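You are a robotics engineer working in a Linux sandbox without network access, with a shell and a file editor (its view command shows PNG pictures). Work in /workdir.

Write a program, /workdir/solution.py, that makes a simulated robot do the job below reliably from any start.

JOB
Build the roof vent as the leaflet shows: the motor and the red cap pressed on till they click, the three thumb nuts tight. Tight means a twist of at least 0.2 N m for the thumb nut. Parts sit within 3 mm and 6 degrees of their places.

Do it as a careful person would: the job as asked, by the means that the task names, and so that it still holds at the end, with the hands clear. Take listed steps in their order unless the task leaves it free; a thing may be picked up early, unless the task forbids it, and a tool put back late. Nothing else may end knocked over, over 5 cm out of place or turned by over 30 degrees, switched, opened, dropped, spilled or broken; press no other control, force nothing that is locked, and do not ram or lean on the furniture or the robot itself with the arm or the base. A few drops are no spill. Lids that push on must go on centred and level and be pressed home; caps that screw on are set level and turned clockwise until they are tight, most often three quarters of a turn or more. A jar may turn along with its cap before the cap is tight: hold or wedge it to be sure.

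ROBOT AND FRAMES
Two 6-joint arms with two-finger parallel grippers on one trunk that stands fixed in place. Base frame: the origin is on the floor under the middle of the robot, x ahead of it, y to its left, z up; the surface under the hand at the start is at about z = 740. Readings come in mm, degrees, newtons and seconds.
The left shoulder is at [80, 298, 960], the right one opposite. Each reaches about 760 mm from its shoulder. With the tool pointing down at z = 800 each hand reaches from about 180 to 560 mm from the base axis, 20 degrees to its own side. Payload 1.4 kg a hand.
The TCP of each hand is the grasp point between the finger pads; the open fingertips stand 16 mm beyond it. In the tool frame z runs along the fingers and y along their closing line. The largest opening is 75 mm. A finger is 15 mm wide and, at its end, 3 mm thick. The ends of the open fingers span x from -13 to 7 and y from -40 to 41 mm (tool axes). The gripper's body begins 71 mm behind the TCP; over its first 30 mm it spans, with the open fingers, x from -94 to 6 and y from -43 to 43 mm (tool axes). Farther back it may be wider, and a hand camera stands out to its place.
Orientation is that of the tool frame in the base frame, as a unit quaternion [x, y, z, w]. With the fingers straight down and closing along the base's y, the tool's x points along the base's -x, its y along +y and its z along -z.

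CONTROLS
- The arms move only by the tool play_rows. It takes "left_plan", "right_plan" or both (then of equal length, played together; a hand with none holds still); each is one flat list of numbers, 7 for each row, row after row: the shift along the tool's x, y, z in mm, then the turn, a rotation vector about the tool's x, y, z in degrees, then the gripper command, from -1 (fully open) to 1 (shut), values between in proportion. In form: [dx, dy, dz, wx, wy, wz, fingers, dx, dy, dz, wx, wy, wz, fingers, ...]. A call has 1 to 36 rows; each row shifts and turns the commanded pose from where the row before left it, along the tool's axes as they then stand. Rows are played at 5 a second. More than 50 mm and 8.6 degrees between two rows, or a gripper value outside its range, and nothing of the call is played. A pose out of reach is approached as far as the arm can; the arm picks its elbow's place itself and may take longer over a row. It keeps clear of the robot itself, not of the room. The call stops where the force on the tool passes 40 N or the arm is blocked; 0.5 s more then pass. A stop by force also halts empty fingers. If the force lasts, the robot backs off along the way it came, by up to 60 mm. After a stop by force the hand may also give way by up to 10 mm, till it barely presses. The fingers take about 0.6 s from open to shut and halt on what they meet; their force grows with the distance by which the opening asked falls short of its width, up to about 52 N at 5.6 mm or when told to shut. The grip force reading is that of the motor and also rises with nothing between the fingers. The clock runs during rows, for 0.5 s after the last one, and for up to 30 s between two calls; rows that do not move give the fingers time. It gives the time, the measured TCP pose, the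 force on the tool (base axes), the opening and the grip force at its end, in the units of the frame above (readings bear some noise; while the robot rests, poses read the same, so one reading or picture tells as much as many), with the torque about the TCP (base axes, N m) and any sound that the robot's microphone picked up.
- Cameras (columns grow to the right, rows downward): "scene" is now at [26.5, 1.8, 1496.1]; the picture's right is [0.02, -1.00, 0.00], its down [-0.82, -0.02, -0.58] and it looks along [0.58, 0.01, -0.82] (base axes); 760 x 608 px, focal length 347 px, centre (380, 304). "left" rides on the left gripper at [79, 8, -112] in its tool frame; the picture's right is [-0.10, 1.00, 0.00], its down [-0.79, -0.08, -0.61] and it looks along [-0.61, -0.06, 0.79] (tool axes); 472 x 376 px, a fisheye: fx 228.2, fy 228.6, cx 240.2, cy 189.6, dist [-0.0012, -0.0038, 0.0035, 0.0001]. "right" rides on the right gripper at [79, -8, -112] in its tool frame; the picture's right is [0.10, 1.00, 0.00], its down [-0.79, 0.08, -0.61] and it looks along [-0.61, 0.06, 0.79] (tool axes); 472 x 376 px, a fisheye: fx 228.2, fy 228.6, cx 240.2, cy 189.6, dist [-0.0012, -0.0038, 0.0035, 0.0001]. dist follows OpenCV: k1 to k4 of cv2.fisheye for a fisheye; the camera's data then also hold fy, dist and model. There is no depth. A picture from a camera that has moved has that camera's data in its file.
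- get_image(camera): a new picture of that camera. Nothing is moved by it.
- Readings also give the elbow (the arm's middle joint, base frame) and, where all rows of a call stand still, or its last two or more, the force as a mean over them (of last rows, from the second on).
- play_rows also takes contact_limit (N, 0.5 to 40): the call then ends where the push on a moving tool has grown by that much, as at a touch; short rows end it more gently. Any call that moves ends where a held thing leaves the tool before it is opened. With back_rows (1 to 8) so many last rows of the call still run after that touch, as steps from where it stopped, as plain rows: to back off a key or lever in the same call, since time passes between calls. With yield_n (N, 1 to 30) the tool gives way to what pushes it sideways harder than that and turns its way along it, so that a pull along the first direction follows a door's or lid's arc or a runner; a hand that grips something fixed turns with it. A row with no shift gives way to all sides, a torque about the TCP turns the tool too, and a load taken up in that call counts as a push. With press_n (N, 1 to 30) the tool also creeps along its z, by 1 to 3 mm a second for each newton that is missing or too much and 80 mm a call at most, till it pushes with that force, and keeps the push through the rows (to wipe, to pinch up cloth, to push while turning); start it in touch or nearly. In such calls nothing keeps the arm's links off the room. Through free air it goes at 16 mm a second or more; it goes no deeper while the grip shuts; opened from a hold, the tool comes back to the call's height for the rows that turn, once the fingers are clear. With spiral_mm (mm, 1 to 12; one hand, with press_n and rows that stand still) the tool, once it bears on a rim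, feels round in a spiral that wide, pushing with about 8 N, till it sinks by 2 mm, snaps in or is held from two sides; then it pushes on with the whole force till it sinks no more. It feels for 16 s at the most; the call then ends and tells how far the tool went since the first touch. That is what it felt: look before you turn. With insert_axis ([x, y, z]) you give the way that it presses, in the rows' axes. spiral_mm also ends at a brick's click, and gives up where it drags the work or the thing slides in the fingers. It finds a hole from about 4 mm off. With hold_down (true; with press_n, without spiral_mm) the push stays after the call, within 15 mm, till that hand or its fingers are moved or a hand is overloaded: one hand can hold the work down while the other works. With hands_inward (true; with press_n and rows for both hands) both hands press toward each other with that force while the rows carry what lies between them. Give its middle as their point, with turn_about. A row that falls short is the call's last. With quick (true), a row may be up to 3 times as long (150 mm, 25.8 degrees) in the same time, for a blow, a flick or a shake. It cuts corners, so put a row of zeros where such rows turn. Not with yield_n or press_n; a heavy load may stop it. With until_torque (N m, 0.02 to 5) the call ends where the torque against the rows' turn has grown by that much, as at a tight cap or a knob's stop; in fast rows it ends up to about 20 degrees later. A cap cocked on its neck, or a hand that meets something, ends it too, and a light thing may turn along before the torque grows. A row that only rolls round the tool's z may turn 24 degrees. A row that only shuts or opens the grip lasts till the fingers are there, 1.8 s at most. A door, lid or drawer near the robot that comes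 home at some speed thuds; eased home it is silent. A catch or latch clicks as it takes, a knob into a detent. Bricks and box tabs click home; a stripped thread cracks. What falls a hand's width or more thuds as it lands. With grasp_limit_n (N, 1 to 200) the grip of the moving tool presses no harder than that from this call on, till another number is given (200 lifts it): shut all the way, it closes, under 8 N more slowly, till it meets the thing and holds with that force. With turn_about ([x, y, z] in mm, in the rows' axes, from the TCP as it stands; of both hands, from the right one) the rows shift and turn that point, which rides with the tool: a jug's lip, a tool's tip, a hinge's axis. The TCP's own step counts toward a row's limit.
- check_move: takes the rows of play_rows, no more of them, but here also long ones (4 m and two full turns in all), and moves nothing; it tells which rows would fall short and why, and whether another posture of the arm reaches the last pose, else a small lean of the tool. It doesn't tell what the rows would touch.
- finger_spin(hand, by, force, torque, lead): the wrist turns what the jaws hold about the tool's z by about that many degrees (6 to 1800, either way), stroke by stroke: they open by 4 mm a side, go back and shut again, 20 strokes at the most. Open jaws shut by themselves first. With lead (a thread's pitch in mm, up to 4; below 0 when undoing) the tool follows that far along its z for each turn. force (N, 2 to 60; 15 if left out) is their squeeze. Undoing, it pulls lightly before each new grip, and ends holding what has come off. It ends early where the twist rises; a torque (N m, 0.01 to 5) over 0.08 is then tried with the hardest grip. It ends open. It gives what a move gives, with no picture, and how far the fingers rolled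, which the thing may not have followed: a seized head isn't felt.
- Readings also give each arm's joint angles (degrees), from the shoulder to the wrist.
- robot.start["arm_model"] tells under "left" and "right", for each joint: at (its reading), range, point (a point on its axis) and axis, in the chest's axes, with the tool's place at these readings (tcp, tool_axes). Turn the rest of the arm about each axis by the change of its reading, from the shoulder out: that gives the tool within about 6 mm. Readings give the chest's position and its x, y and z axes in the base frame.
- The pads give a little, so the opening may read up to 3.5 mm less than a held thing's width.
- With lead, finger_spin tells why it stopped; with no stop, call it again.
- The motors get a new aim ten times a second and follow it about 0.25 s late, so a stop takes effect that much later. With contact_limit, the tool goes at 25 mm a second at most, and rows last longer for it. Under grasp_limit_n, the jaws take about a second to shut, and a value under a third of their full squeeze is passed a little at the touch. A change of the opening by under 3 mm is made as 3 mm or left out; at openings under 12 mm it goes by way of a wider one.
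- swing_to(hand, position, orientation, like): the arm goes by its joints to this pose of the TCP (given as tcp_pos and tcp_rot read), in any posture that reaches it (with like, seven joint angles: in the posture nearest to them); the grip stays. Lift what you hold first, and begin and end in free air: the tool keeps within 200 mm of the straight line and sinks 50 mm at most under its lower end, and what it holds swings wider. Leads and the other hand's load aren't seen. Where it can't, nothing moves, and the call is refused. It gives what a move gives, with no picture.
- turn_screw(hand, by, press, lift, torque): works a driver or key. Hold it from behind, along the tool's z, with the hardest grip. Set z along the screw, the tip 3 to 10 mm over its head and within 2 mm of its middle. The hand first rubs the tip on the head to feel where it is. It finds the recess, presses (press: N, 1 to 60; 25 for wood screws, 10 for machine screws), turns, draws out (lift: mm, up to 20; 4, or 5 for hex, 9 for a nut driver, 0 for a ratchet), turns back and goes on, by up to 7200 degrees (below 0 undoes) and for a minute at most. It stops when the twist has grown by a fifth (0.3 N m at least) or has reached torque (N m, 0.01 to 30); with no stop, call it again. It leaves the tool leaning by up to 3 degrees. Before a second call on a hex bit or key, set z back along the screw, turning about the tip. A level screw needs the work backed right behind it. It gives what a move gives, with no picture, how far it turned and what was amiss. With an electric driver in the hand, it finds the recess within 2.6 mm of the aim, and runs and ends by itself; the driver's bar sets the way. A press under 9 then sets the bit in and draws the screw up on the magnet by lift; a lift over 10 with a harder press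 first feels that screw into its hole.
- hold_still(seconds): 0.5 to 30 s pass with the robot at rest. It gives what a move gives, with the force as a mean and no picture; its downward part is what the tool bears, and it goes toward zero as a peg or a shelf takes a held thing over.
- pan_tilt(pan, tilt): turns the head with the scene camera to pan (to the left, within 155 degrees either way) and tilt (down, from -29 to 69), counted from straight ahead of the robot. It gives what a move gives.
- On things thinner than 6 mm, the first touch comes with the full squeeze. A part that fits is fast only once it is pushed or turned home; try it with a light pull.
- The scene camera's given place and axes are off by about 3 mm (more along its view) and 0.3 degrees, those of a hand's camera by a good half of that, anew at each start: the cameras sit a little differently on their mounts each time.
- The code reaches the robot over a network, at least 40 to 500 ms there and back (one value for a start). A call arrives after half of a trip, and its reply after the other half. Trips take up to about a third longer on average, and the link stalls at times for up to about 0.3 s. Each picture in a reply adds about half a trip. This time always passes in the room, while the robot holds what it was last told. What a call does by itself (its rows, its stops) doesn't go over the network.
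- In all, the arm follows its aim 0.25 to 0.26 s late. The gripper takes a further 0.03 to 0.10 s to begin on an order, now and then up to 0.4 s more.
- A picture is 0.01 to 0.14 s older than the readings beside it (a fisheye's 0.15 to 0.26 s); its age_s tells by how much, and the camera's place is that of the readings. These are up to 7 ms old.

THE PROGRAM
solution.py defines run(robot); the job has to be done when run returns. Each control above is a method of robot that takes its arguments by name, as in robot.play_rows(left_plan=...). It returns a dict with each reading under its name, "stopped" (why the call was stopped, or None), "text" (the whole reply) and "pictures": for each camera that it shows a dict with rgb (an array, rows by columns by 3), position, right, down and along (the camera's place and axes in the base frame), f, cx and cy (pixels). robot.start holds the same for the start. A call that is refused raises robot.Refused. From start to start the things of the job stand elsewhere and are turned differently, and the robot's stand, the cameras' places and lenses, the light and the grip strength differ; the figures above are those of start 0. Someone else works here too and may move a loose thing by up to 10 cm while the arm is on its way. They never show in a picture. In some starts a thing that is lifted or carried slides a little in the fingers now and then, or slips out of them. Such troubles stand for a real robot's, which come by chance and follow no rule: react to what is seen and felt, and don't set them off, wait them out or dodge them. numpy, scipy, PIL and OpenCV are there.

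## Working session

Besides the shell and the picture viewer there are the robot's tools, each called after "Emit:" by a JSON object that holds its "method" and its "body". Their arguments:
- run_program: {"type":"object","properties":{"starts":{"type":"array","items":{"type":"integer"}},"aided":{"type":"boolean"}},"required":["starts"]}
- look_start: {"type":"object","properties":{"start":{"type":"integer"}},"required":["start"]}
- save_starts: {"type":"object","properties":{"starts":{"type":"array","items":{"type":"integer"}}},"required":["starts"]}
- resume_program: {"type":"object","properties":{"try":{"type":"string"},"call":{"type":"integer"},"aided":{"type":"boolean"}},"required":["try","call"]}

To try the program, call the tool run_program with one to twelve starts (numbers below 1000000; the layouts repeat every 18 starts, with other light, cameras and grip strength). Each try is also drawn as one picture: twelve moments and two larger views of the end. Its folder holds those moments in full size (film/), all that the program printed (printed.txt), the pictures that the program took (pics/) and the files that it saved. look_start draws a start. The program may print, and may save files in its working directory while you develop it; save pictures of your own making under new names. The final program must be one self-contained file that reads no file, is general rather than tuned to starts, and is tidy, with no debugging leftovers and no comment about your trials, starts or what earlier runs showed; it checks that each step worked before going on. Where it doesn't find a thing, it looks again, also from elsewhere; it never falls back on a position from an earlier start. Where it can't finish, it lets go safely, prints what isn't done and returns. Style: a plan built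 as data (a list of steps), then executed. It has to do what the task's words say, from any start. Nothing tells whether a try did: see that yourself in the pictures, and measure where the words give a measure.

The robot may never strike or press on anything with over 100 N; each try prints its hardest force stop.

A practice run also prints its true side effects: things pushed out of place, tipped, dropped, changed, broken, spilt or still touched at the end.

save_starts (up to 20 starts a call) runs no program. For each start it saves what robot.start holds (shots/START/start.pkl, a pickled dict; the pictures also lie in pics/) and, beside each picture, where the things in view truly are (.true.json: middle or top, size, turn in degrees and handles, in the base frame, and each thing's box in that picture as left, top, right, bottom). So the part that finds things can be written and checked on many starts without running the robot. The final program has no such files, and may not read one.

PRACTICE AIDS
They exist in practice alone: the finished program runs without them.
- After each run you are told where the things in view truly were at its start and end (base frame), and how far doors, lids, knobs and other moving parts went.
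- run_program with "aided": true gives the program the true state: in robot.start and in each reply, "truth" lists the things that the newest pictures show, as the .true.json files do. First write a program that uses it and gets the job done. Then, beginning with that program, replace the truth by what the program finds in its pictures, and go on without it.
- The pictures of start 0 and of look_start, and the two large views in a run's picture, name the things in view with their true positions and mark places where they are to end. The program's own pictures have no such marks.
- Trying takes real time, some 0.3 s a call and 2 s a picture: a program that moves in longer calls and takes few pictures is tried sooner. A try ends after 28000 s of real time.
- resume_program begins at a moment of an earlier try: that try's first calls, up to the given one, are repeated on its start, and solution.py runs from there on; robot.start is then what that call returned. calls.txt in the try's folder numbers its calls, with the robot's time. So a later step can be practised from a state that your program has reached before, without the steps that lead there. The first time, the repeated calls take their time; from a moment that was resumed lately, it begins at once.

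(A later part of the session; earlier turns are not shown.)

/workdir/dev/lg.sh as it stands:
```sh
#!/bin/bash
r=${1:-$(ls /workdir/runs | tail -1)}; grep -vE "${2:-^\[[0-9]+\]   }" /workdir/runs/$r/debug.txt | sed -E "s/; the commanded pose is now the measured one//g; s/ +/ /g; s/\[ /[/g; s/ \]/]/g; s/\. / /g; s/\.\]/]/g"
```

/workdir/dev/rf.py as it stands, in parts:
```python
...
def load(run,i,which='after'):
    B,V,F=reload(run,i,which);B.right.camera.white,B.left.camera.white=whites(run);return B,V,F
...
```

```bash
cd /workdir && bash dev/lg.sh 040_start260 | awk -F'[][]' '$2>=200' | cut -c1-220 | head -120
```

```text
[201] GLIMPSE nut 0 [642 -142 744] 0.03
[201] GLIMPSE nut 0 [479 -142 744] 0.11
[201] GLIMPSE nut 0 [738 305 744] 0.20
[202] EXAMINE nut 0.76 v 4 at [653 11 859] tilt 20 err [5.7 2.8 -0.4] true tilt 15 5s
[202] turnover l[20 az-30 50>30]
[204] M45 l[-0 -0.2 -0.5][-0.1 0 0] nut 0[-0.2 0.3 -0.5][-0.1 0.2 -0.3] 0.71/42 vent 0.94/18 
[207] jaws (0, 40, 7) gap 25.8 grip 33.1 F [0 0 0]
[210] SEEN thumb nut [345 143 758] yaw -158.0 tilt 5
[220] jaws (38.5,) gap 38.6 grip 0.0 F [0 0 1]
[222] SEEN thumb nut [365 69 747] yaw -159.0 tilt 0
[228] M46 l[-0.3 0.2 -0.5][0.1 0.1 0] vent 0.72/99 
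[231] M47 l[0.2 0.3 0][-0 -0 0.1] vent 0.82/95 
[233] M48 l[-0.1 0 -0.1][0 0 -0] vent 0.17/4 
[233] EXAMINE nut 0.1 v 3 at [349 128 763] tilt 112 err [-16.3 59.1 15.8] true tilt 0 5s
[233] RECOVER nut 0 Lost('the thumb nut has rolled away') ['carry_out', 'install', 'fetch', 'stand_up']
[233] SNAP rec233 t 514.6
[236] GLIMPSE nut 0 [369 72 740] 0.67
[242] M49 l[-0.7 -0.2 -0.5][-0 0.2 -0] vent 0.63/138 
[244] M50 l[-0.1 -0.7 -0.1][-0.1 0 -0.1] vent 0.81/124 
[246] M51 l[-0.6 0.2 -0.4][0 0.1 0] vent 0.38/24 
[246] EXAMINE nut 0.97 v 3 at [369 71 748] tilt 0 err [3.7 2.2 0.5] true tilt 0 6s
[246] stroke l 39 [(4, 53, 1), (-56, 53, 1)]
[246] grips l 30 [(-37, 53, 1), (-20, 53, 1)]
[248] M52 l[-0.4 0.1 -0.3][0 0.1 0] nut 0[3.7 -2.2 0][0 0 0.1] 0.43/23 vent 0.99/118 g2
[248] stroke l 39 [(4, 53, 1), (-56, 53, 1)]
[248] grips l 30 [(-36, 53, 1), (-20, 53, 1)]
[250] M53 l[-1.2 0.4 -1.7][0.3 0.3 -0.2] nut 0[-5.8 6.1 0][0 0 0.1] 0.82/62 vent 0.27/44 g2
[252] M54 l[-0.3 0.4 -0.7][0.1 0.2 0.1] nut 0[-4.1 3.8 0][0 0 0] 0.65/49 vent 0.25/63 g2
[254] jaws (0, 40, 7) gap 25.2 grip 36.0 F [-1 1 0]
[259] M55 l[0.1 0.8 -1.2][0.2 0 0] r[0.2 0 0.6][0 -0 -0.1] nut 0[-1.3 0.4 -0.1][0 -0 -0] 0.44/45 vent 0.95/182 g2
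[259] sight foot [-1.8 2.6 130.6] ax [0.02 -0.01] F [0 0 0] gap 25.2 TRUE [664 -2 137] y-152 t4 f128
[259] present foot [-1.8 2.6 130.6] ax [0.02 -0.01] F [0 0 0] gap 25.2 
[264] M56 l[-0.2 -0.7 -0.1][-0 -0 -0.1] r[-0 -0 0.2][-0 0 -0] nut 0[-0.2 0.2 0.3][-0 -0 0] 0.47/45 vent 0.92/182 g2
[264] sight foot [0.8 -0.5 122.6] ax [0.02 -0] F [3 -2 -1] gap 25.2 TRUE [666 -5 129] y-152 t3 f120
[264] align foot [0.8 -0.5 122.6] ax [0.02 -0] F [3 -2 -1] gap 25.2 
[265] dip[6.8] foot [-0 -0.2 120.5] ax [0.02 -0] F [-3 2 0] gap 25.2 
[266] wiggle[] foot [-0.7 -0.2 116] ax [0.02 -0.01] F [-2 0 4] gap 25.2 
[268] M57 l[0.8 -0.3 2.7][-0.2 -0.2 0.5] r[-0.1 -0.1 0.1][-0 0 0] nut 0[-0.1 0 0.1][-0 -0 0] 0.47/45 vent 0.95/182 g3
[268] sight foot [0.3 -0.4 118.7] ax [0.02 -0] F [-2 0 4] gap 25.2 TRUE [665 -4 125] y-151 t4 f116
[274] M58 l[0.6 0.5 -0.1][-0.1 -0.1 0.2] r[-0 -0 0.2][-0 -0 0] nut 0[-0.3 0.1 0.2][-0 -0 0] 0.40/45 vent 0.94/181 g2
[274] sight foot [1.5 0.4 124.3] ax [0.02 -0] F [1 -1 -2] gap 25.2 TRUE [666 -3 131] y-151 t4 f122
[274] align foot [1.5 0.4 124.3] ax [0.02 -0] F [1 -1 -2] gap 25.2 
[275] dip[8.5] foot [0.6 1 118.6] ax [0.03 -0.01] F [0 0 0] gap 25.2 
[276] wiggle[] foot [0 0.8 116] ax [0.03 -0.01] F [-5 2 4] gap 25.2 
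[278] M59 l[0.8 -0.2 2.9][-0.1 -0.2 0.2] r[-0 0 0.1][0 0 0] nut 0[0.2 -0 0.2][0 -0 -0] 0.46/46 vent 0.97/181 g3
[278] sight foot [0.9 0.6 118.6] ax [0.03 -0.01] F [-5 2 4] gap 25.2 TRUE [665 -3 125] y-151 t5 f116
[282] M60 l[0.4 0.3 -0.1][-0 -0.1 0.1] r[-0 -0 0.1][-0 -0 -0] nut 0[-0.2 -0.1 0.2][0 -0 -0] 0.43/46 vent 0.95/179 g2
[282] sight foot [2.8 -1 124.9] ax [0.02 0] F [0 0 -1] gap 25.2 TRUE [667 -4 131] y-151 t5 f122
[282] align foot [2.8 -1 124.9] ax [0.02 0] F [0 0 -1] gap 25.2 
[283] dip[9.1] foot [2 -0.8 116.3] ax [0.03 -0] F [3 -2 0] gap 25.2 
[284] wiggle[] foot [1.5 -0.1 111.8] ax [0.04 -0.01] F [-3 2 4] gap 25.2 
[286] M61 l[0.8 -0.6 2.9][-0.1 -0.4 0] r[-0 -0 0.1][0 -0 -0] nut 0[0.4 0.1 0.2][-0 -0 0] 0.50/46 vent 0.97/174 g3
[286] sight foot [2.3 -0.6 114.4] ax [0.03 -0.01] F [-3 2 4] gap 25.2 TRUE [666 -4 121] y-151 t5 f112
[286] stroke l 39 [(4, 53, 1), (-56, 53, 1)]
[288] RECOVER nut 0 Trouble('the nut does not catch on its stud') ['carry_out', 'install', 'thread']
[288] SNAP rec288 t 634.0
[293] M62 l[0.6 1.3 -0.5][0.3 -0.1 0.1] r[0.1 0.1 0.1][-0 -0.1 0] nut 0[-0.1 -0.1 0.3][-0 -0 0] 0.49/47 vent 0.96/182 g2
[293] sight foot [-1.2 1.5 133.6] ax [0.01 -0.01] F [-1 0 -1] gap 25.2 TRUE [663 -2 140] y-152 t5 f131
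[293] present foot [-1.2 1.5 133.6] ax [0.01 -0.01] F [-1 0 -1] gap 25.2 
[297] M63 l[0.3 -0.5 -0.1][-0.1 -0 -0] r[0 -0 0.1][-0 -0 -0] nut 0[0.1 0.3 0.1][0 -0 0] 0.48/46 vent 0.95/185 g2
[297] sight foot [0.2 0.2 119.5] ax [0.01 0] F [-1 1 -1] gap 25.2 TRUE [664 -3 126] y-152 t4 f117
[297] align foot [0.2 0.2 119.5] ax [0.01 0] F [-1 1 -1] gap 25.2 
[298] dip[3.7] foot [0.3 0.6 118.4] ax [0.01 0] F [-2 0 1] gap 25.2 
[299] wiggle[] foot [0 1 115.9] ax [0.02 0] F [-3 1 5] gap 25.2 
[301] M64 l[0.4 -1.2 2.6][-0.1 -0.2 -0.1] r[-0 0.1 0.1][0 -0 0] nut 0[-0 0.1 0.2][0 -0 -0] 0.49/45 vent 0.96/182 g3
[301] sight foot [0.6 -0.1 118.5] ax [0.01 0] F [-3 1 5] gap 25.2 TRUE [664 -4 125] y-152 t4 f116
[305] M65 l[0.5 -0.4 0.2][-0 -0.2 -0] r[-0 -0.1 0][-0 -0 -0] nut 0[-0.3 0 0.2][0 -0 -0] 0.46/46 vent 0.96/182 g2
[305] sight foot [1.2 -0.4 123.7] ax [0.01 0.01] F [-2 1 -1] gap 25.2 TRUE [664 -4 130] y-151 t5 f121
[305] align foot [1.2 -0.4 123.7] ax [0.01 0.01] F [-2 1 -1] gap 25.2 
[306] dip[7.9] foot [0.8 -0.7 118.9] ax [0.02 0] F [0 0 2] gap 25.2 
[307] wiggle[] foot [0.7 -0.1 116.2] ax [0.02 0] F [-1 0 4] gap 25.2 
[309] M66 l[0 -0.3 2.6][0 -0.2 0.2] r[-0 0 0.2][0 -0 0] nut 0[0.2 0 0.1][0 -0 -0] 0.55/44 vent 0.97/182 g3
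[309] sight foot [0.7 -0.4 118.6] ax [0.02 0] F [-1 0 4] gap 25.2 TRUE [664 -4 125] y-151 t5 f116
[315] M67 l[0.1 -0.5 -0.2][-0.1 -0 0] r[0 0.1 0.1][-0 -0 0] nut 0[-0.1 -0.1 0.2][0 -0 -0] 0.50/42 vent 0.96/182 g2
[315] sight foot [3 -1.3 125.6] ax [0.01 0] F [0 -1 -1] gap 25.2 TRUE [666 -4 132] y-151 t5 f123
[315] align foot [3 -1.3 125.6] ax [0.01 0] F [0 -1 -1] gap 25.2 
[316] dip[9.8] foot [2.1 -0.8 118.4] ax [0.02 -0] F [1 0 1] gap 25.2 
[317] wiggle[] foot [1.9 -2.6 112] ax [0.02 -0] F [1 -1 3] gap 25.2 
[319] M68 l[0.5 -0.5 2.2][-0.1 -0.1 -0.1] r[-0 -0.1 0.1][0 -0 -0] nut 0[-0.1 -0 -0.2][0 -0 -0] 0.43/44 vent 0.95/176 g3
[319] sight foot [2.4 -3.2 114.4] ax [0.02 0] F [1 -1 3] gap 25.2 TRUE [665 -6 121] y-152 t8 f111
[319] stroke l 39 [(4, 53, 1), (-56, 53, 1)]
[321] TRACE Traceback (most recent call last):
[321] ENOUGH -nut 0
[322] jaws (75,) gap 74.8 grip 0.1 F [0 1 1]
[325] SEEN thumb nut [361 72 756] yaw -168.0 tilt 7
[335] jaws (38.5,) gap 38.0 grip 0.1 F [0 0 0]
[337] jaws (50.0,) gap 50.2 grip 0.0 F [0 0 0]
[339] END robot t 723.6 real 1288 cpu 195
```

```bash
cd /workdir && python3 dev/sh.py 040_start260 1.3 57 61 && cat src/c_parts.py; bash dev/lg.sh 040_start261 | awk -F'[][]' '$2>=235' | cut -c1-200 | grep -v "^\[[0-9]*\] align" | head -90
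```

```text
# ---------------------------------------------------------------- the kit and the hand

HOLDER_TOP, FLANGE, COLLAR_TOP, SHAFT_TOP, STUD_TOP = 32.0, 54.6, 65.2, 97.5, 116.8
STUD_CIRCLE, STUD_SPACING = 77.1, 120
STUDS = [STUD_CIRCLE * flat(k * STUD_SPACING) for k in range(3)]
DOME_BRIM = 23.7        # height of its holes


def vent_shape():
    """The given base: plinth, flange, collar, motor holder and studs. Its x points to the far stud."""
    vent = Shape().loop(box((-106.4, 106.4), (-106.4, 106.4), (51.2,))[[0, 2, 3, 1]], COOL)
    vent.loop(ring(99, FLANGE), LIGHT, (-1, -.4)).loop(ring(99, FLANGE), LIGHT, (0, 1)).loop(ring(54.7, COLLAR_TOP), DARK)
    vent.loop(ring(21.4, HOLDER_TOP), LIGHT, (-1, .3)).loop(ring(15.8, HOLDER_TOP), DARK)
    vent.tube(55.7, 0, 64.9).tube(57.7, 40, 64.7).tube(98, 40, 54).tube(17, 0, 31.5).tube(20.3, 0, 31.5)
    for k in range(4):
        vent.solid(box((70, 105.4), (-105.4, 105.4), (0, 50.9)) @ rot_z(90 * k))
    for stud in STUDS:
        vent.lathe([(2.7, FLANGE), (2.7, STUD_TOP - .8), (1.9, STUD_TOP)], ANY, stud[:2])
    return vent


def board_shape():
    board = Shape().solid(box((-102.7, 102.7), (-51.5, 51.5), (2, 12.1)), ANY)
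    for x, y in itertools.product((75, 25, -25), (28, -28)):
        board.solid(box((x - 1.5, x + 1.5), (y - 1.5, y + 1.5), (12, 24)))     # the pegs
    return board


def motor_shape():
    motor = Shape().lathe([(14.8, 0), (15.8, 1), (15.8, 42.7), (14.3, 44.2)], STEEL).lathe([(6, 44), (6, 46.2)], GOLD)
    motor.lathe([(2.5, 45.4), (2.5, 82.2), (1.7, 83)], ANY)
    return motor.loop(ring(15.8, 16), ANY, (.4, 1), 0).loop(ring(15.8, 34.5), ANY, (.4, 1), 0)


def wheel_shape():
    wheel = Shape().lathe([(14.8, 0), (14.8, 22.8)], BLUE).loop(ring(14.8, 22.8), LIGHT, (0, 1)).loop(ring(2.8, 22.8), DARK)
    blade = np.vstack([box((14,), (-4.5, 4.5), (-.7, .7)), box((48.2,), (-15.3, 15.3), (-.7, .7))]) @ rot([-22.8, 0, 0]) + 5.8 * UP
    for k in range(7):
        wheel.solid(blade @ rot_z(k * 360 / 7), BLUE)
    return wheel


def cap_shape():
    return Shape(gloss=14).lathe([(9.15, 0), (9.15, 12.3), (7.6, 15), (4, 16.9), (.5, 17.4)], RED)


def screen_shape():
    screen = Shape().loop(ring(61.8, 47.5), DARK, (-1, -.2)).flanks(61.3, 2, 45, DARK)
    screen.loop(ring(61.8, 0), DARK, (0, .6)).loop(ring(61.8, 0), DARK, (.6, 1), GROUND)
    return screen.loop(ring(59, 0), LIGHT, (-1, -.3)).loop(ring(59, 47.5), LIGHT, (.3, 1)).tube(60.5, 0, 47.5)


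def sleeve_shape():
    return Shape().lathe([(6.7, 0), (6.7, 48.7)], GREY).loop(ring(3.1, 48.7), DARK)


def dome_shape():
    dome = Shape().lathe([(105, 0), (105, 4.3), (95.9, 22.4), (77, DOME_BRIM), (25, 32)], WHITE)
    return dome.lathe([(16.1, 31), (16.1, 53.8), (14.6, 55.3)], WHITE)


def nut_shape():
    nut = Shape(gloss=13).lathe([(13.3, 4.8), (13.3, 13.3), (12.7, 14)], GOLD)
    return nut.lathe([(7.6, 0), (7.6, 5.5)], GOLD).loop(ring(2.9, 14), DARK).loop(ring(2.9, 0), DARK).brow(13.1, 14.3, GOLD)


@dataclass(eq=False)
class Kind:
    """A kind of thing. Its frame has its origin in the middle of its foot and z along its axis."""
    name: str
    shape: Shape
    radius: float
    height: float
    period: float = 0       # the range of turns in which it is looked for (0: it is round)
    width: float = 0        # between the jaws
    grip: float = 0         # height of the TCP over its foot
    ahead: float = 0        # how far the pinched spot lies ahead of the TCP
    aside: float = 0        # how far its axis lies beside the jaws
    squeeze: float = 40     # N
    weight: float = 0       # N
    clarity: float = 1      # how well its edges show, beside those of a plain thing

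    @property
    def middle(self):
        """The middle of its main body."""
        return self.shape.solids[0][3] if self.shape.solids else self.height / 2 * UP

    @property
    def tumbles(self):
        """Whether it is so slender that it may land any way up."""
        return self.radius < 40

    def pinched(self, gap):
        """Whether shut jaws with this gap hold it."""
        return max(self.width - 4.5, .6) < gap < self.width + 2.5


VENT = Kind('vent base', vent_shape(), 150, STUD_TOP, 48, clarity=.8)
BOARD = Kind('parts board', board_shape(), 115, 12, 360, clarity=.5)
MOTOR = Kind('motor', motor_shape(), 16, 83, width=32, grip=42, ahead=2, squeeze=50, weight=1.3, clarity=.5)
WHEEL = Kind('fan wheel', wheel_shape(), 50, 23, 360 / 7, width=29.6, grip=27, ahead=4, clarity=.6)
CAP = Kind('red cap', cap_shape(), 9, 17.4, width=18, grip=18.5, ahead=4)
SCREEN = Kind('fly screen', screen_shape(), 62, 47.5, width=3, grip=42, aside=60.4)
SLEEVE = Kind('sleeve', sleeve_shape(), 6.7, 48.7, width=13.4, grip=44)
DOME = Kind('dome', dome_shape(), 105, 55.3, width=32.2, grip=52, ahead=2, squeeze=50, weight=1.3)
NUT = Kind('thumb nut', nut_shape(), 13.5, 14, width=26.5, grip=20, ahead=7, clarity=.6)

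# What the parts board holds, and where on it.
ON_BOARD = {'motor': (MOTOR, (-77, 24, 4)), 'cap': (CAP, (-77, -32, 12)),
            **{f'sleeve {k}': (SLEEVE, (75 - 50 * k, 28, 12)) for k in range(3)},
            **{f'nut {k}': (NUT, (75 - 50 * k, -28, 12)) for k in range(3)}}
ON_TABLE = {'wheel': WHEEL, 'screen': SCREEN, 'dome': DOME}


def finger_shape(side):
    tip = [(6, 0, 16), (-5.5, .1, 16.2), (6.2, 2.5, 16.4), (-5.3, 2.7, 16.2),
           (6.3, 0, -30), (-47, 1.8, -30), (6.3, 12.7, -30), (-48, 5, -30)]
    root = [(7.5, -1, -25), (-45, -1, -25), (7.5, 16, -25), (-45, 8, -25), *box((7.5, -94), (-1, 28), (-70,))]
    return Shape().solid(np.array(tip) * [1, side, 1], DARK).solid(np.array(root) * [1, side, 1])


FINGERS = {side: finger_shape(side) for side in (1, -1)}
PALM = Shape().solid(box((-94, 6), (-43, 43), (-101, -68))).solid(box((-74, -14), (-30, 30), (-220, -100)))
FINGER_POINTS = {side: shape.cloud(6) for side, shape in FINGERS.items()}
BODY_POINTS = np.vstack([PALM.cloud(12), Shape().solid(box((74, 103), (-22, 22), (-138, -108))).cloud(8),
                         Shape().solid(box((-14, 80), (-14, 14), (-160, -128))).cloud(10)])


def hand_points(gap):
    """Points all over a hand and its camera, in the tool's axes."""
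    return np.vstack([BODY_POINTS] + [points + [0, side * gap / 2, 0] for side, points in FINGER_POINTS.items()])


[236] M53 l[0.2 0.2 -0.1][0 -0 0] vent 0.77/98 
[238] M54 l[-0.7 0.4 -0.5][0.1 0.2 -0.1] vent 0.84/83 
[240] M55 l[0 0 0][0 0 0] vent 0.00/0 
[240] EXAMINE nut 0.99 v 3 at [352 144 747] tilt 0 err [8.6 -0.5 -0] true tilt 0 5s
[240] stroke l 65 [(23, 48, 1), (-73, 48, 1)]
[240] grips l 32 [(-40, 48, 1), (-13, 48, 1)]
[242] M56 l[-0 -0.2 0.2][0.1 -0 -0.2] nut 1[-0.3 0.5 0][0 0 0.2] 0.91/23 vent 0.96/110 g2
[242] stroke l 65 [(23, 48, 1), (-73, 48, 1)]
[242] grips l 32 [(-40, 48, 1), (-13, 48, 1)]
[245] M57 l[-0.3 0.4 -0.5][0.1 0.1 0.1] nut 1[-1.1 0.5 0][0 0 0.5] 0.84/45 vent 0.69/80 g2
[247] M58 l[-0.8 0.2 -0.6][0 0.2 -0] nut 1[-2.1 2.7 0][0 0 0.3] 0.78/46 vent 0.38/50 g2
[250] jaws (0, 40, 7) gap 25.5 grip 39.9 F [0 -1 0]
[255] M59 l[-0.3 0 -0.3][0.2 0 -0.1] r[0.5 -1 0.2][-0.1 -0 -0.2] nut 1[-0.1 0.1 0.3][0 -0 -0] 0.58/45 vent 0.98/328 g2
[255] sight foot [-1.9 0.9 131.7] ax [0.02 -0.01] F [1 0 -1] gap 25.5 TRUE [543 66 138] y-64 t1 f130
[255] present foot [-1.9 0.9 131.7] ax [0.02 -0.01] F [1 0 -1] gap 25.5 
[259] M60 l[0 -0.1 0.2][0 -0 -0] r[-0.1 -0.1 0.1][0 0 0] nut 1[-0.4 0.1 -0.3][0 -0 -0] 0.66/44 vent 0.98/334 g2
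[259] sight foot [1 -0 122.1] ax [0.02 -0.01] F [0 0 0] gap 25.5 TRUE [546 65 128] y-64 t3 f120
[260] dip[6.3] foot [0.6 0.5 118.8] ax [0.02 -0.02] F [-2 1 1] gap 25.5 
[261] wiggle[] foot [0.1 1 116.9] ax [0.03 -0.02] F [-2 0 4] gap 25.4 
[263] M61 l[0.8 -1 2.3][0.1 -0.1 0] r[-0 0 0.1][-0 0 0] nut 1[-0 -0 0][0 -0 -0] 0.69/45 vent 0.97/335 g3
[263] sight foot [0.9 -0 119.2] ax [0.02 -0.02] F [-2 0 4] gap 25.4 TRUE [546 65 125] y-64 t4 f117
[275] M62 l[-0.2 -0.4 -0.1][0.1 0 -0.1] r[-0.1 0.2 0.1][0 -0 0] nut 1[0 0.1 -0][0 -0 -0] 0.66/44 vent 0.98/333 g2
[275] sight foot [0.5 -0.7 123.1] ax [0.03 -0.02] F [0 0 -1] gap 25.4 TRUE [546 64 129] y-64 t4 f120
[276] dip[7.3] foot [-0.4 -0.5 118.7] ax [0.04 -0.02] F [-2 1 0] gap 25.4 
[277] wiggle[] foot [-0.9 -0.5 116.8] ax [0.04 -0.02] F [-2 2 4] gap 25.4 
[279] M63 l[0.9 -0.1 2.4][0.1 -0.1 0] r[-0.1 0 0][0 0 0] nut 1[0.1 -0.2 -0.1][0 -0 -0] 0.67/45 vent 0.96/334 g3
[279] sight foot [-0.1 -0.7 119.2] ax [0.04 -0.03] F [-2 2 4] gap 25.4 TRUE [545 65 125] y-64 t5 f116
[285] M64 l[-0.3 -0.3 -0.1][0 0.1 -0.1] r[-0 0 0][-0 -0 0] nut 1[-0.1 0 0][0 0 -0] 0.64/44 vent 0.97/330 g2
[285] sight foot [2 -1.5 125.3] ax [0 -0] F [-1 -1 0] gap 25.4 TRUE [547 64 132] y-64 t3 f123
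[286] dip[9.5] foot [0.8 -1.1 118.9] ax [0.01 -0.01] F [-1 1 0] gap 25.4 
[287] wiggle[] foot [0.1 -1.1 116.7] ax [0.02 -0.01] F [-2 0 4] gap 25.4 
[289] M65 l[1.1 0.1 2.4][0.1 -0.2 0.2] r[-0.1 0 0][-0 0 -0] nut 1[0 -0.2 -0][0 -0 -0] 0.64/45 vent 0.98/335 g3
[289] sight foot [1.2 -1.2 119.2] ax [0.01 -0.01] F [-2 0 4] gap 25.4 TRUE [546 64 125] y-64 t3 f117
[296] M66 l[0.4 0.5 -0][0.1 -0 0.1] r[0 0 0][-0 -0 0] nut 1[0 0 -0][0 -0 -0] 0.64/45 vent 0.97/333 g2
[296] sight foot [-0.6 1 123.6] ax [0.03 -0.02] F [0 1 -1] gap 25.4 TRUE [545 66 130] y-63 t4 f121
[297] dip[7.8] foot [-1.4 1.5 118.7] ax [0.04 -0.02] F [-2 1 1] gap 25.4 
[298] wiggle[] foot [-1.7 1.6 117] ax [0.04 -0.02] F [-1 2 4] gap 25.4 
[300] M67 l[0.8 -0.5 2.2][0.1 -0 0.1] r[-0.1 0 0.1][-0 0 0] nut 1[-0 -0.2 0][0 -0 -0] 0.66/44 vent 0.97/335 g3
[300] sight foot [-0.9 1 119.1] ax [0.04 -0.02] F [-1 2 4] gap 25.4 TRUE [544 67 125] y-63 t5 f116
[312] M68 l[-0.4 -0.6 -0.1][0 0.1 -0.2] r[-0.1 0 0.1][-0 0 0] nut 1[0.4 0 0.7][0 -0.1 -0] 0.67/46 vent 0.98/333 g2
[312] sight foot [0.8 1.5 122] ax [0.04 -0.01] F [0 0 0] gap 25.3 TRUE [545 67 129] y-56 t0 f121
[313] dip[6.2] foot [0.5 2.5 118.4] ax [0.04 -0.01] F [-1 1 0] gap 25.3 
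[314] wiggle[] foot [-0.2 2 116.1] ax [0.05 -0.01] F [-3 0 5] gap 25.3 
[316] M69 l[0.7 -0.4 2.4][0.1 -0.1 0.1] r[-0.1 0 0][0 0 -0] nut 1[-0.2 -0.1 0.3][0 -0 -0] 0.74/46 vent 0.97/334 g3
[316] sight foot [0.9 1.5 118.5] ax [0.05 -0.01] F [-3 0 5] gap 25.3 TRUE [545 67 126] y-56 t0 f118
[322] M70 l[0.3 0.5 0][0 -0 0.1] r[-0 -0 0][-0 0 -0] nut 1[0.1 0 -0.1][0 -0 -0] 0.72/46 vent 0.97/333 g2
[322] sight foot [-0.2 -1.7 122.9] ax [0 0] F [0 0 0] gap 25.3 TRUE [544 64 130] y-56 t2 f122
[323] dip[7.1] foot [-0.9 -1.4 118.7] ax [0.01 -0] F [1 0 1] gap 25.3 
[324] wiggle[] foot [-1.6 -1.5 116.5] ax [0.02 -0] F [-1 0 5] gap 25.3 
[326] M71 l[0.9 0 2.2][0.1 -0.1 0.1] r[0 0 0.1][-0 -0 0] nut 1[-0.2 -0.1 0.4][0 -0 -0] 0.70/46 vent 0.98/333 g3
[326] sight foot [-0.3 -1.6 118.6] ax [0.01 -0] F [-1 0 5] gap 25.3 TRUE [544 64 126] y-56 t2 f118
[327] RECOVER nut 1 Trouble('the thumb nut does not go in') ['carry_out', 'install', 'enter']
[327] SNAP rec327 t 736.2
[328] SEEN thumb nut [337 144 758] yaw -85.0 tilt 2
[336] jaws (38.5,) gap 38.3 grip 0.0 F [0 0 -1]
[337] stroke l 65 [(23, 48, 1), (-73, 48, 1)]
[337] grips l 31 [(-64, 48, 1), (-13, 48, 1)]
[339] M72 l[0.3 0.1 0.3][-0 -0.1 0.1] nut 1[2.5 -1.5 0][0 0 0] 1.00/23 vent 0.98/113 g2
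[339] stroke l 65 [(23, 48, 1), (-73, 48, 1)]
[339] grips l 31 [(-64, 48, 1), (-13, 48, 1)]
[341] M73 l[0.3 -0.3 0.2][-0 -0.1 -0.1] nut 1[-0.4 1.7 0][0 -0 -0.2] 0.87/46 vent 0.68/92 g2
[348] M74 l[0.5 0.4 -0.1][0 0 0.2] nut 1[-0.4 -0.4 0][0 0 -0.7] 0.66/47 vent 0.17/60 g2
[350] jaws (0, 40, 7) gap 25.4 grip 40.0 F [0 0 0]
[356] M75 l[0.1 0.3 -0.3][0.1 0 -0] r[0.1 -0.9 -0.3][-0.1 0 -0.2] nut 1[-0.2 0.1 0.1][0 -0 -0] 0.71/49 vent 0.97/323 g2
[356] sight foot [-1.3 0.2 134.4] ax [0.01 -0.01] F [-2 1 -1] gap 25.4 TRUE [542 66 141] y-33 t1 f133
[356] present foot [-1.3 0.2 134.4] ax [0.01 -0.01] F [-2 1 -1] gap 25.4 
[361] M76 l[-0.3 -0.8 -0.2][0 0 -0.2] r[-0.1 0 0.1][0 0 0] nut 1[-0.4 -0.2 0.8][0 0 -0] 0.67/48 vent 0.98/333 g2
[361] sight foot [0.6 -1 120.5] ax [0.01 0] F [0 -1 0] gap 25.4 TRUE [543 66 128] y-33 t1 f120
[363] M77 l[0 -0 -0][0 0 -0] r[-0 -0 0][-0 0 0] nut 1[-0.3 -0 0.5][0 0 -0] 0.71/48 vent 0.97/333 g2
[363] sight foot [1.1 -1.1 120.3] ax [0.01 0] F [0 -1 0] gap 25.4 TRUE [543 66 128] y-33 t1 f120
[364] dip[4.5] foot [-0.3 -0.1 115.8] ax [0.02 -0.01] F [-1 0 -1] gap 25.3 
[365] wiggle[] foot [-1 0.1 113.7] ax [0.02 -0] F [-1 0 5] gap 25.3 
[367] M78 l[0.6 -0.4 2.4][0.1 -0.1 0.1] r[-0 0 0][0 0 -0] nut 1[0.5 0.2 0][0 -0 -0] 0.78/49 vent 0.98/328 g3
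[367] sight foot [-0.6 -0 115.7] ax [0.02 -0.01] F [-1 0 5] gap 25.3 TRUE [541 67 123] y-31 t0 f116
[367] stroke l 65 [(23, 48, 1), (-73, 48, 1)]
[369] thread foot [-0.5 1.5 116.8] ax [0.02 -0.01] F [4 -4 -10] gap 25.3 
[370] jaws (38.5,) gap 38.3 grip 0.2 F [-1 0 0]
[372] M79 l[-0.4 -0.4 0.2][0.1 -0 -0.1] r[0.1 0.1 0.1][0 -0 0] nut 1[-0.4 0 -0.5][-0.3 -0.2 0.1] 0.71/59 vent 0.97/337 g2
[372] INSPECT nut 1 True [0.4 115.8] seat 110.3 TRUE [540 67 123] y-55 t0 f116
[372] stroke l 65 [(23, 48, 1), (-73, 48, 1)]
[375] M80 l[0.2 -0.2 0][-0 -0.1 0.2] nut 1[0 0 -0][0 0 0] 0.72/47 vent 0.88/64 
[376] STROKE None gap 25.4 grip 29.6 T 0.05 F [-3 0 -1] z 135.2 nut 115.8 TRUE [540 67 123] y-151 t0 f116 t 848.1
[378] M81 l[0 0.1 -0.1][0 -0 0.1] nut 1[0 0 -0.1][0 0 0] 0.70/47 vent 0.87/60 
[379] STROKE None gap 25.7 grip 29.9 T 0.1 F [-4 -1 -1] z 135.0 nut 115.4 TRUE [540 67 123] y114 t0 f115 t 858.6
[381] M82 l[0.3 -0.1 0.3][-0 -0.1 0.1] nut 1[0 0 -0][0 0 0] 0.66/47 vent 0.89/63 
[382] STROKE None gap 25.9 grip 29.7 T 0.11 F [-5 0 -1] z 135.2 nut 115.1 TRUE [540 67 123] y19 t0 f115 t 869.2
[385] M83 l[0.2 0.1 -0.3][-0 -0.1 0.1] nut 1[0 0 0.1][0 0 0] 0.72/47 vent 0.89/64 
[386] STROKE None gap 25.9 grip 29.9 T 0.03 F [-4 0 0] z 134.5 nut 114.9 TRUE [541 67 122] y-77 t0 f115 t 881.3
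[388] M84 l[0.1 -0.1 0.2][0 -0.1 0] nut 1[0 0 -0.2][0 0 0] 0.72/47 vent 0.89/65 
[389] STROKE None gap 25.5 grip 30.0 T 0.07 F [-4 1 0] z 134.4 nut 114.5 TRUE [541 67 122] y-175 t0 f114 t 892.6
```

View /workdir/v/a.png

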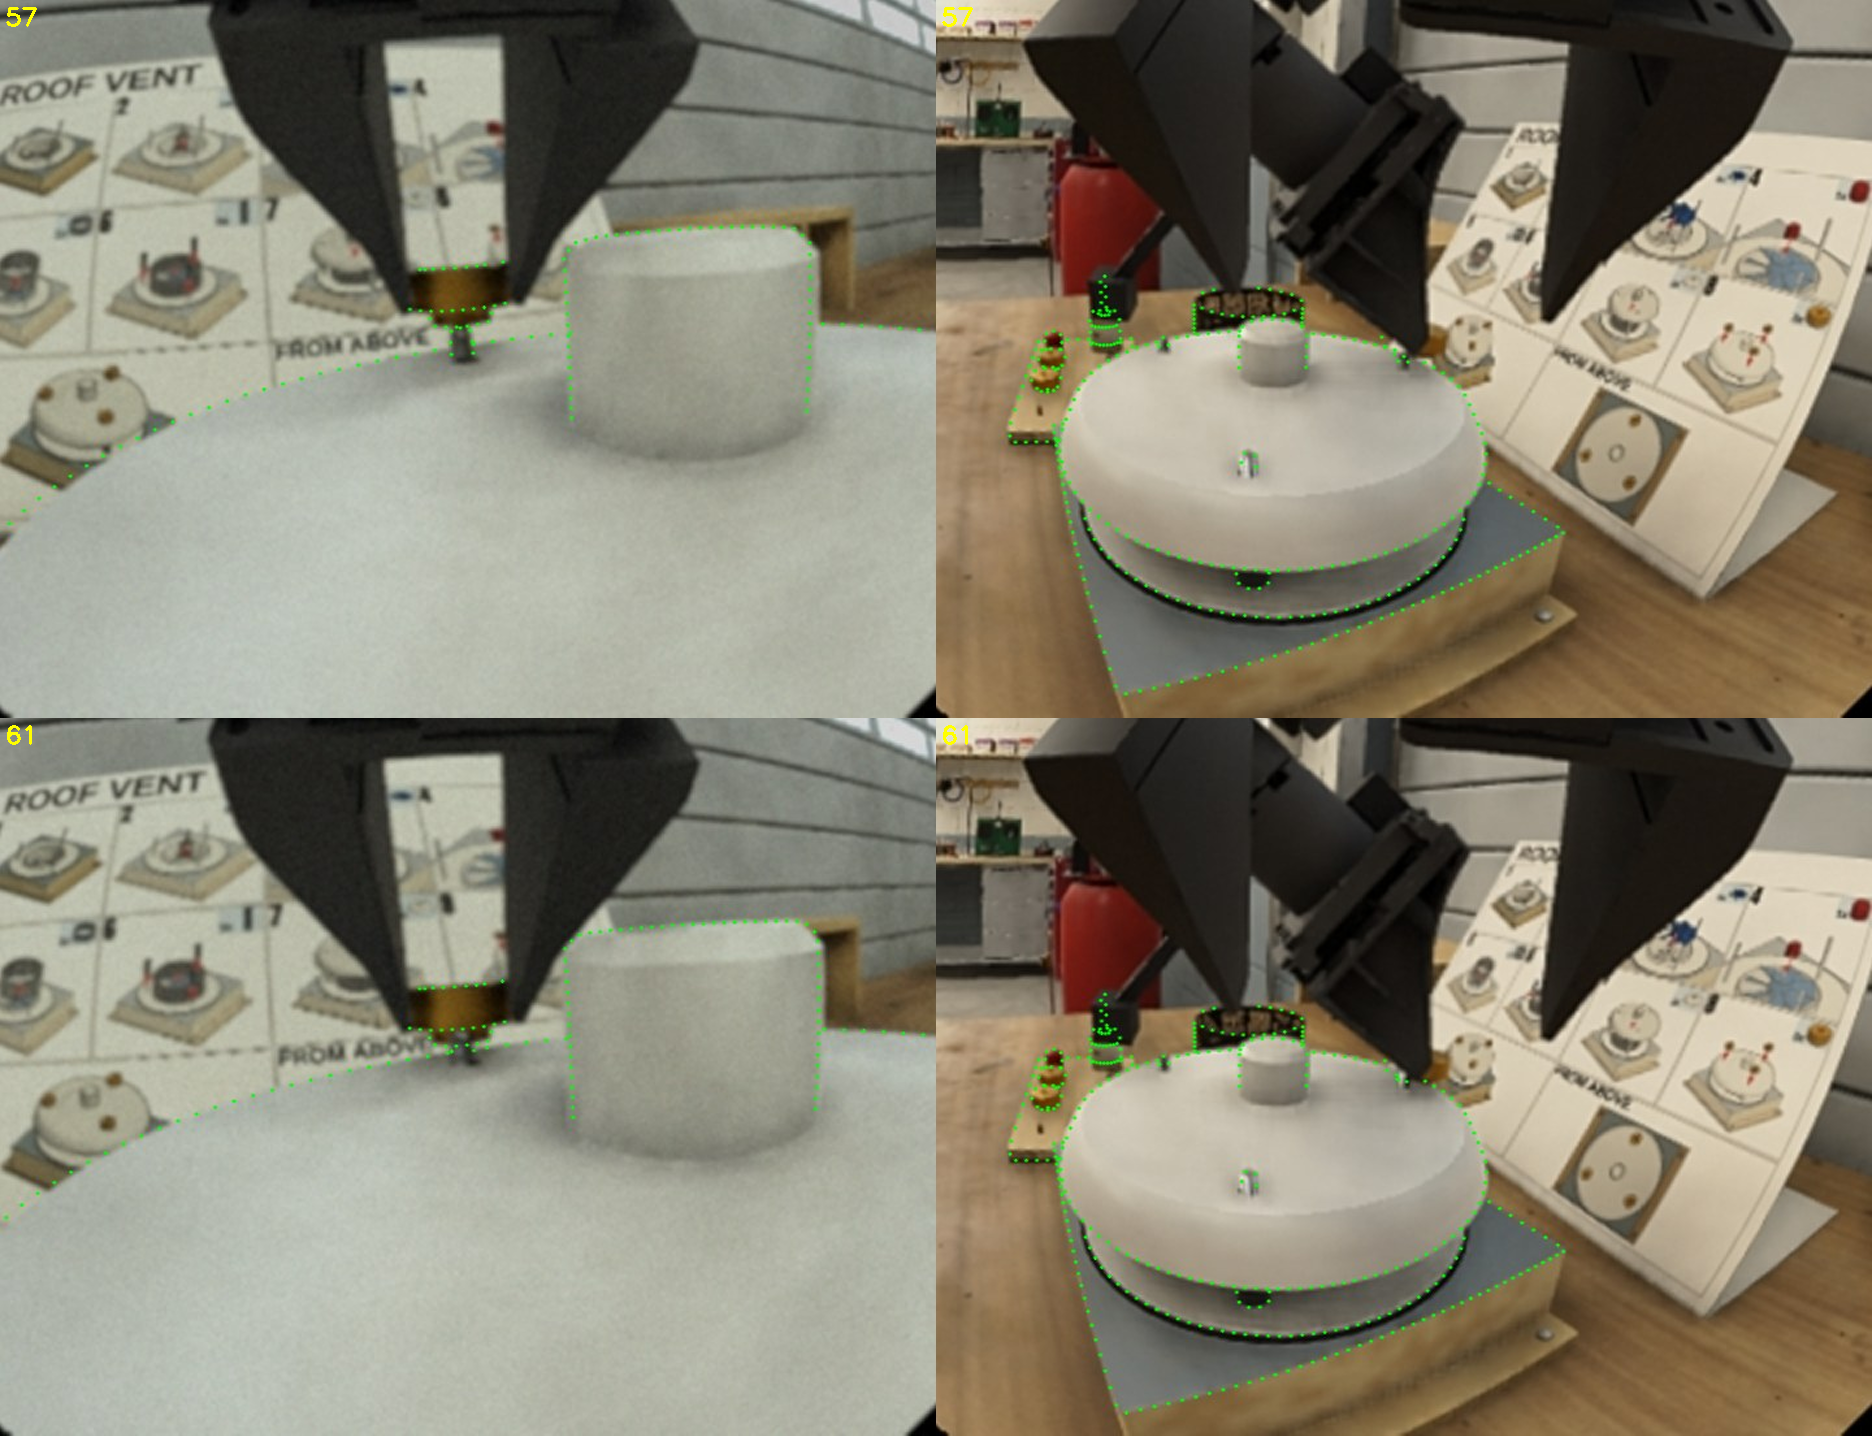

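```bash
cd /workdir && bash dev/lg.sh 040_start260 'pulse' | awk -F'[][]' '$2>=207 && $2<=232' | cut -c1-200; python3 - <<'E'
import pickle,numpy as np
for run,name,a,b in (('040_start260','nut',208,230),):
    L=pickle.load(open(f'/workdir/runs/{run}/calls.pkl','rb'))
    for n,nm,k,r in L:
        if a<=n<=b:
            T=[t for t in r.get('truth') or [] if name in t['name'] and t['centre'][0]<450 and t['centre'][1]>0]
            print(n,nm,r.get('t'),r.get('left_tcp_pos'),r.get('left_finger_gap'),[(t['centre'],t['yaw'],t['tilt']) for t in T],r.get('heard'))
E
```

```text
[207] jaws (0, 40, 7) gap 25.8 grip 33.1 F [0 0 0]
[208] move l to [644 15 894] err [-2.2 0.3 -3.7] eq [0 0.3 -0.3 0.9 -0.1 0] F [0 0 -1] gap 25.8
[210] SEEN thumb nut [345 143 758] yaw -158.0 tilt 5
[210] move l to [350 150 772] err [-1.3 0.3 -0.6] eq [-0 0.1 -0 0.2 -0 0.3] F [1 0 -1] gap 25.5
[218] trim False 8 [-0.5 0.1 1.5] [0.1 -0.4 -1.5]
[219] move l to [349 150 759] err [-0.8 -0.4 2.2] eq [0.1 -0.5 0.1 0.4 -0 0] F [-1 1 4] gap 25.5
[220] jaws (38.5,) gap 38.6 grip 0.0 F [0 0 1]
[221] move l to [348 157 796] err [0.8 -0.8 -0.2] eq [0.1 -0 0.2 -0.6 -0 0.1] F [-1 0 -1] gap 38.6
[222] SEEN thumb nut [365 69 747] yaw -159.0 tilt 0
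[222] move l to [350 145 801] err [0.1 0.4 0] eq [-0.1 -0 0.1 -0.2 -0.1 0.2] F [0 0 0] gap 74.5
[228] M46 l[-0.3 0.2 -0.5][0.1 0.1 0] vent 0.72/99 
[230] move l to [350 145 801] err [-1.3 -1.2 -0.6] eq [-0 -0.1 0.2 -0.2 -0.7 0.2] F [0 0 -1] gap 74.5
[231] M47 l[0.2 0.3 0][-0 -0 0.1] vent 0.82/95 
[232] move l to [350 144 801] err [0.6 -0.7 0.9] eq [0.1 -0.2 0 -0.1 0.1 0.2] F [0 1 0] gap 74.5
208 play_rows 471.5 [636.1, 9.9, 901.7] 25.8 [] None
209 swing_to 475.0 [636.1, 10.1, 901.3] 25.5 [] None
210 play_rows 480.1 [342.7, 141.7, 775.3] 25.5 [([345.0, 143.0, 758.0], -158.0, 5)] None
211 play_rows 481.1 [343.1, 141.5, 775.2] 25.5 [([346.0, 143.0, 758.0], -159.0, 5)] None
212 play_rows 482.1 [343.1, 141.7, 775.3] 25.5 [([347.0, 143.0, 758.0], -159.0, 5)] None
213 play_rows 483.1 [343.5, 142.0, 775.3] 25.5 [([347.0, 143.0, 758.0], -159.0, 5)] None
214 play_rows 484.1 [343.6, 142.1, 775.3] 25.5 [([347.0, 143.0, 758.0], -159.0, 5)] None
215 play_rows 485.2 [343.5, 141.8, 775.4] 25.5 [([347.0, 143.0, 758.0], -160.0, 5)] None
216 play_rows 486.2 [343.5, 142.0, 775.4] 25.5 [([347.0, 143.0, 758.0], -160.0, 5)] None
217 play_rows 487.2 [343.6, 142.1, 775.4] 25.5 [([347.0, 143.0, 758.0], -160.0, 5)] None
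218 play_rows 488.3 [343.3, 141.6, 775.4] 25.5 [([346.0, 143.0, 758.0], -160.0, 5)] None
219 play_rows 489.9 [342.4, 141.1, 765.0] 25.5 [([346.0, 143.0, 748.0], -160.0, 5)] None
220 play_rows 491.1 [342.4, 141.0, 765.1] 38.6 [([346.0, 143.0, 747.0], -159.0, 0)] None
221 play_rows 493.4 [342.4, 148.2, 800.2] 38.6 [([346.0, 143.0, 747.0], -159.0, 0)] None
222 play_rows 497.4 [343.0, 137.2, 806.9] 74.5 [([365.0, 69.0, 747.0], -159.0, 0)] None
223 get_image None None None [([365.0, 69.0, 747.0], -159.0, 0)] None
224 hold_still 498.7 [343.1, 137.2, 806.9] 74.5 [([365.0, 69.0, 747.0], -159.0, 0)] None
225 get_image None None None [([365.0, 69.0, 747.0], -159.0, 0)] None
226 hold_still 500.0 [343.2, 137.2, 807.0] 74.5 [([365.0, 69.0, 747.0], -159.0, 0)] None
227 get_image None None None [([365.0, 69.0, 747.0], -159.0, 0)] None
228 hold_still 501.3 [343.2, 137.1, 807.0] 74.5 [([365.0, 69.0, 747.0], -159.0, 0)] None
229 swing_to 502.5 [343.2, 137.0, 807.1] 74.5 [([365.0, 69.0, 747.0], -159.0, 0)] None
230 play_rows 508.8 [341.8, 131.8, 803.4] 74.5 [([365.0, 69.0, 747.0], -159.0, 0)] None
```

```bash
cd /workdir && for s in 253 254 256; do echo == $s; bash dev/lg.sh 040_start$s 'pulse' | grep -A9 -B3 "turnover" | grep -v "^\[[0-9]*\] M" | cut -c1-170 | head -24;  bash dev/lg.sh 040_start$s | grep "SEEN\|RECOVER\|GLIMPSE\|SURVEY" | cut -c1-120 | tail -12; done
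```

```text
== 253
[4] SURVEY vent base [575 4 740] 0 0.64
[4] SURVEY parts board [493 245 740] -93 0.58
[4] SURVEY wheel [660 221 740] 8 0.53
[4] SURVEY screen [683 399 740] -4 0.95
[4] SURVEY dome [578 -303 740] 2 0.81
[5] SEEN leaflet [879 29 873] yaw -79.0 tilt 0
[62] SEEN fan wheel [636 105 805] yaw -39.0 tilt 15
[63] SEEN fan wheel [646 164 757] yaw -57.0 tilt 6
[64] RECOVER wheel Lost('dropped') ['carry_out', 'install', 'dropper']
[81] SURVEY wheel [647 168 740] -2 0.52
[83] RECOVER wheel Lost('the fan wheel is not where it was') ['carry_out', 'install', 'fetch', 'spot']
[101] SURVEY wheel [647 168 740] -2 0.52
== 254
[105] SURVEY wheel [665 112 740] -7 0.26
[106] move r to [240 -450 1000] err [1 0.2 -0.5] eq [0.2 0.2 -0.1 -0.1 0.1 0.3] F [0 0 0] gap 74.9
[106] EXAMINE wheel 0.64 v 4 at [594 39 817] tilt 6 err [-1 2.6 -0.4] true tilt 6 20s
[106] turnover l[28 az-43 40>43]
[106] turnover r[25 az37 50>46]
[107] move l to [589 43 861] err [1 -0.8 2.2] eq [-0 -0 -0.3 0 -0.2 0] F [0 0 1] gap 74.9
[109] move l to [588 43 832] err [-0.7 1.8 -0.1] eq [-0.2 -0.3 0.6 -0.3 -0.1 -0.1] F [0 1 1] gap 44.1
[111] trim True 2 [0.7 0.1 0.8] [-0.5 -0.3 -0.2]
[112] jaws (0, 40, 7) gap 29.2 grip 37.2 F [1 0 1]
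[113] move l to [589 44 858] err [-0.6 0.5 -1.5] eq [-0 0.1 -0 0.2 0 -0.1] F [1 0 0] gap 29.2
[114] SEEN fan wheel [352 95 765] yaw -136.0 tilt 3
[114] move l to [349 99 784] err [-3.2 1.8 -1.7] eq [-0 -0.1 0.5 0.2 -0.1 0.4] F [-1 0 0] gap 29.2
[117] trim True 3 [-0.5 0.3 0.5] [-0.3 -0.1 0.5]
[100] SURVEY wheel [692 48 740] -22 0.18
[100] SURVEY wheel [691 48 740] -21 0.18
[100] SURVEY wheel [691 48 740] -21 0.18
[102] SURVEY wheel [687 1 740] -13 0.13
[102] SURVEY wheel [687 1 740] -13 0.13
[102] SURVEY wheel [687 1 740] -13 0.13
[105] SURVEY wheel [664 113 740] -5 0.25
[105] SURVEY wheel [665 112 740] -7 0.26
[105] SURVEY wheel [665 112 740] -7 0.26
[114] SEEN fan wheel [352 95 765] yaw -136.0 tilt 3
[122] RECOVER wheel Lost('the fan wheel is not where it was') ['carry_out', 'install', 'fetch', 'spot']
[125] SURVEY wheel [353 97 740] 20 0.64
== 256
[54] SURVEY screen [843 -122 740] 4 0.18
[56] move r to [240 -450 1000] err [0.7 -0.2 0.8] eq [-0 -0.2 0 -0.2 -0.2 -0.1] F [-1 0 -1] gap 75.0
[56] EXAMINE screen 0.8 v 4 at [602 -30 828] tilt 7 err [7.7 -5.7 -0.4] true tilt 7 20s
[56] turnover l[24 az-79 40>47]
[56] turnover r[25 az-19 40>45]
[57] move r to [576 -86 875] err [-0.7 -0.8 0.4] eq [-0.1 -0.5 0.8 -0.5 -0.5 -0.3] F [0 0 0] gap 75.0
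[59] move r to [576 -86 846] err [-0.1 -0 2] eq [-0 -0.6 0.7 -0.6 -0.1 -0.2] F [-1 -2 0] gap 17.2
[60] jaws (0, 40, 7) gap 3.3 grip 36.7 F [2 1 0]
[61] move r to [576 -85 873] err [-1 0.4 -2.1] eq [0.1 0.3 -0.3 0.4 -0 0] F [2 1 0] gap 3.1
[62] SEEN fly screen [345 56 774] yaw -30.0 tilt 1
[62] move r to [389 3 800] err [-2.4 -2.3 -3.1] eq [-0 0.1 0.4 0.2 -0.1 -0.2] F [0 0 -1] gap 3.1
[65] trim True 3 [-0.1 -0.3 1.3] [0.5 0.5 -0.7]
[66] move r to [388 3 786] err [1.5 1.7 2.6] eq [0 -0.2 -0.1 -0.4 0 0] F [0 -1 1] gap 3.1
--
[144] move l to [530 233 796] err [-0.9 0.3 0.7] eq [0 -0.6 0.9 -0.5 0.3 0.6] F [-2 0 0] gap 75.0
[145] EXAMINE sleeve 0.77 v 3 at [531 230 746] tilt 90 err [9.1 -5.4 0] true tilt 90 5s
[145] turnover l[15 az-47 10>10]
[146] move l to [530 232 788] err [1 -1.3 0.3] eq [0.1 0.2 -0.4 0.1 0.1 0.2] F [1 0 0] gap 75.0
[148] move l to [529 231 758] err [0.1 -1 0.1] eq [0.2 -0.1 0.2 -0.2 0.1 0] F [-3 0 0] gap 27.5
[149] jaws (0, 40, 7) gap 12.3 grip 33.4 F [0 1 -1]
[150] move l to [529 230 783] err [-0.3 -0.1 -2.1] eq [0 0.5 -0.4 0.3 -0 -0] F [3 1 0] gap 12.3
[151] SEEN spacer sleeve [344 450 760] yaw -10.0 tilt 89
[151] move l to [350 450 771] err [0.8 -0.8 0.5] eq [0.2 -0.1 -0 0.1 0 0.3] F [0 0 0] gap 12.3
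[154] trim True 3 [-0.2 -0.1 -0.2] [0.1 0.4 1.6]
[54] SURVEY screen [636 112 740] 2 0.17
[54] SURVEY screen [542 218 740] 2 0.26
[54] SURVEY screen [843 -122 740] 4 0.18
[62] SEEN fly screen [345 56 774] yaw -30.0 tilt 1
[72] SEEN fly screen [319 5 764] yaw -30.0 tilt 0
[73] RECOVER screen Lost('the fly screen is not where it was') ['carry_out', 'install', 'fetch', 'spot']
[77] SURVEY screen [324 0 740] 4 0.85
[119] SEEN spacer sleeve [521 234 747] yaw -137.0 tilt 90
[121] RECOVER sleeve 1 Lost('dropped') ['carry_out', 'install', 'dropper']
[139] GLIMPSE sleeve 1 [437 182 752] 0.49
[139] GLIMPSE sleeve 1 [530 232 722] 0.62
[151] SEEN spacer sleeve [344 450 760] yaw -10.0 tilt 89
```

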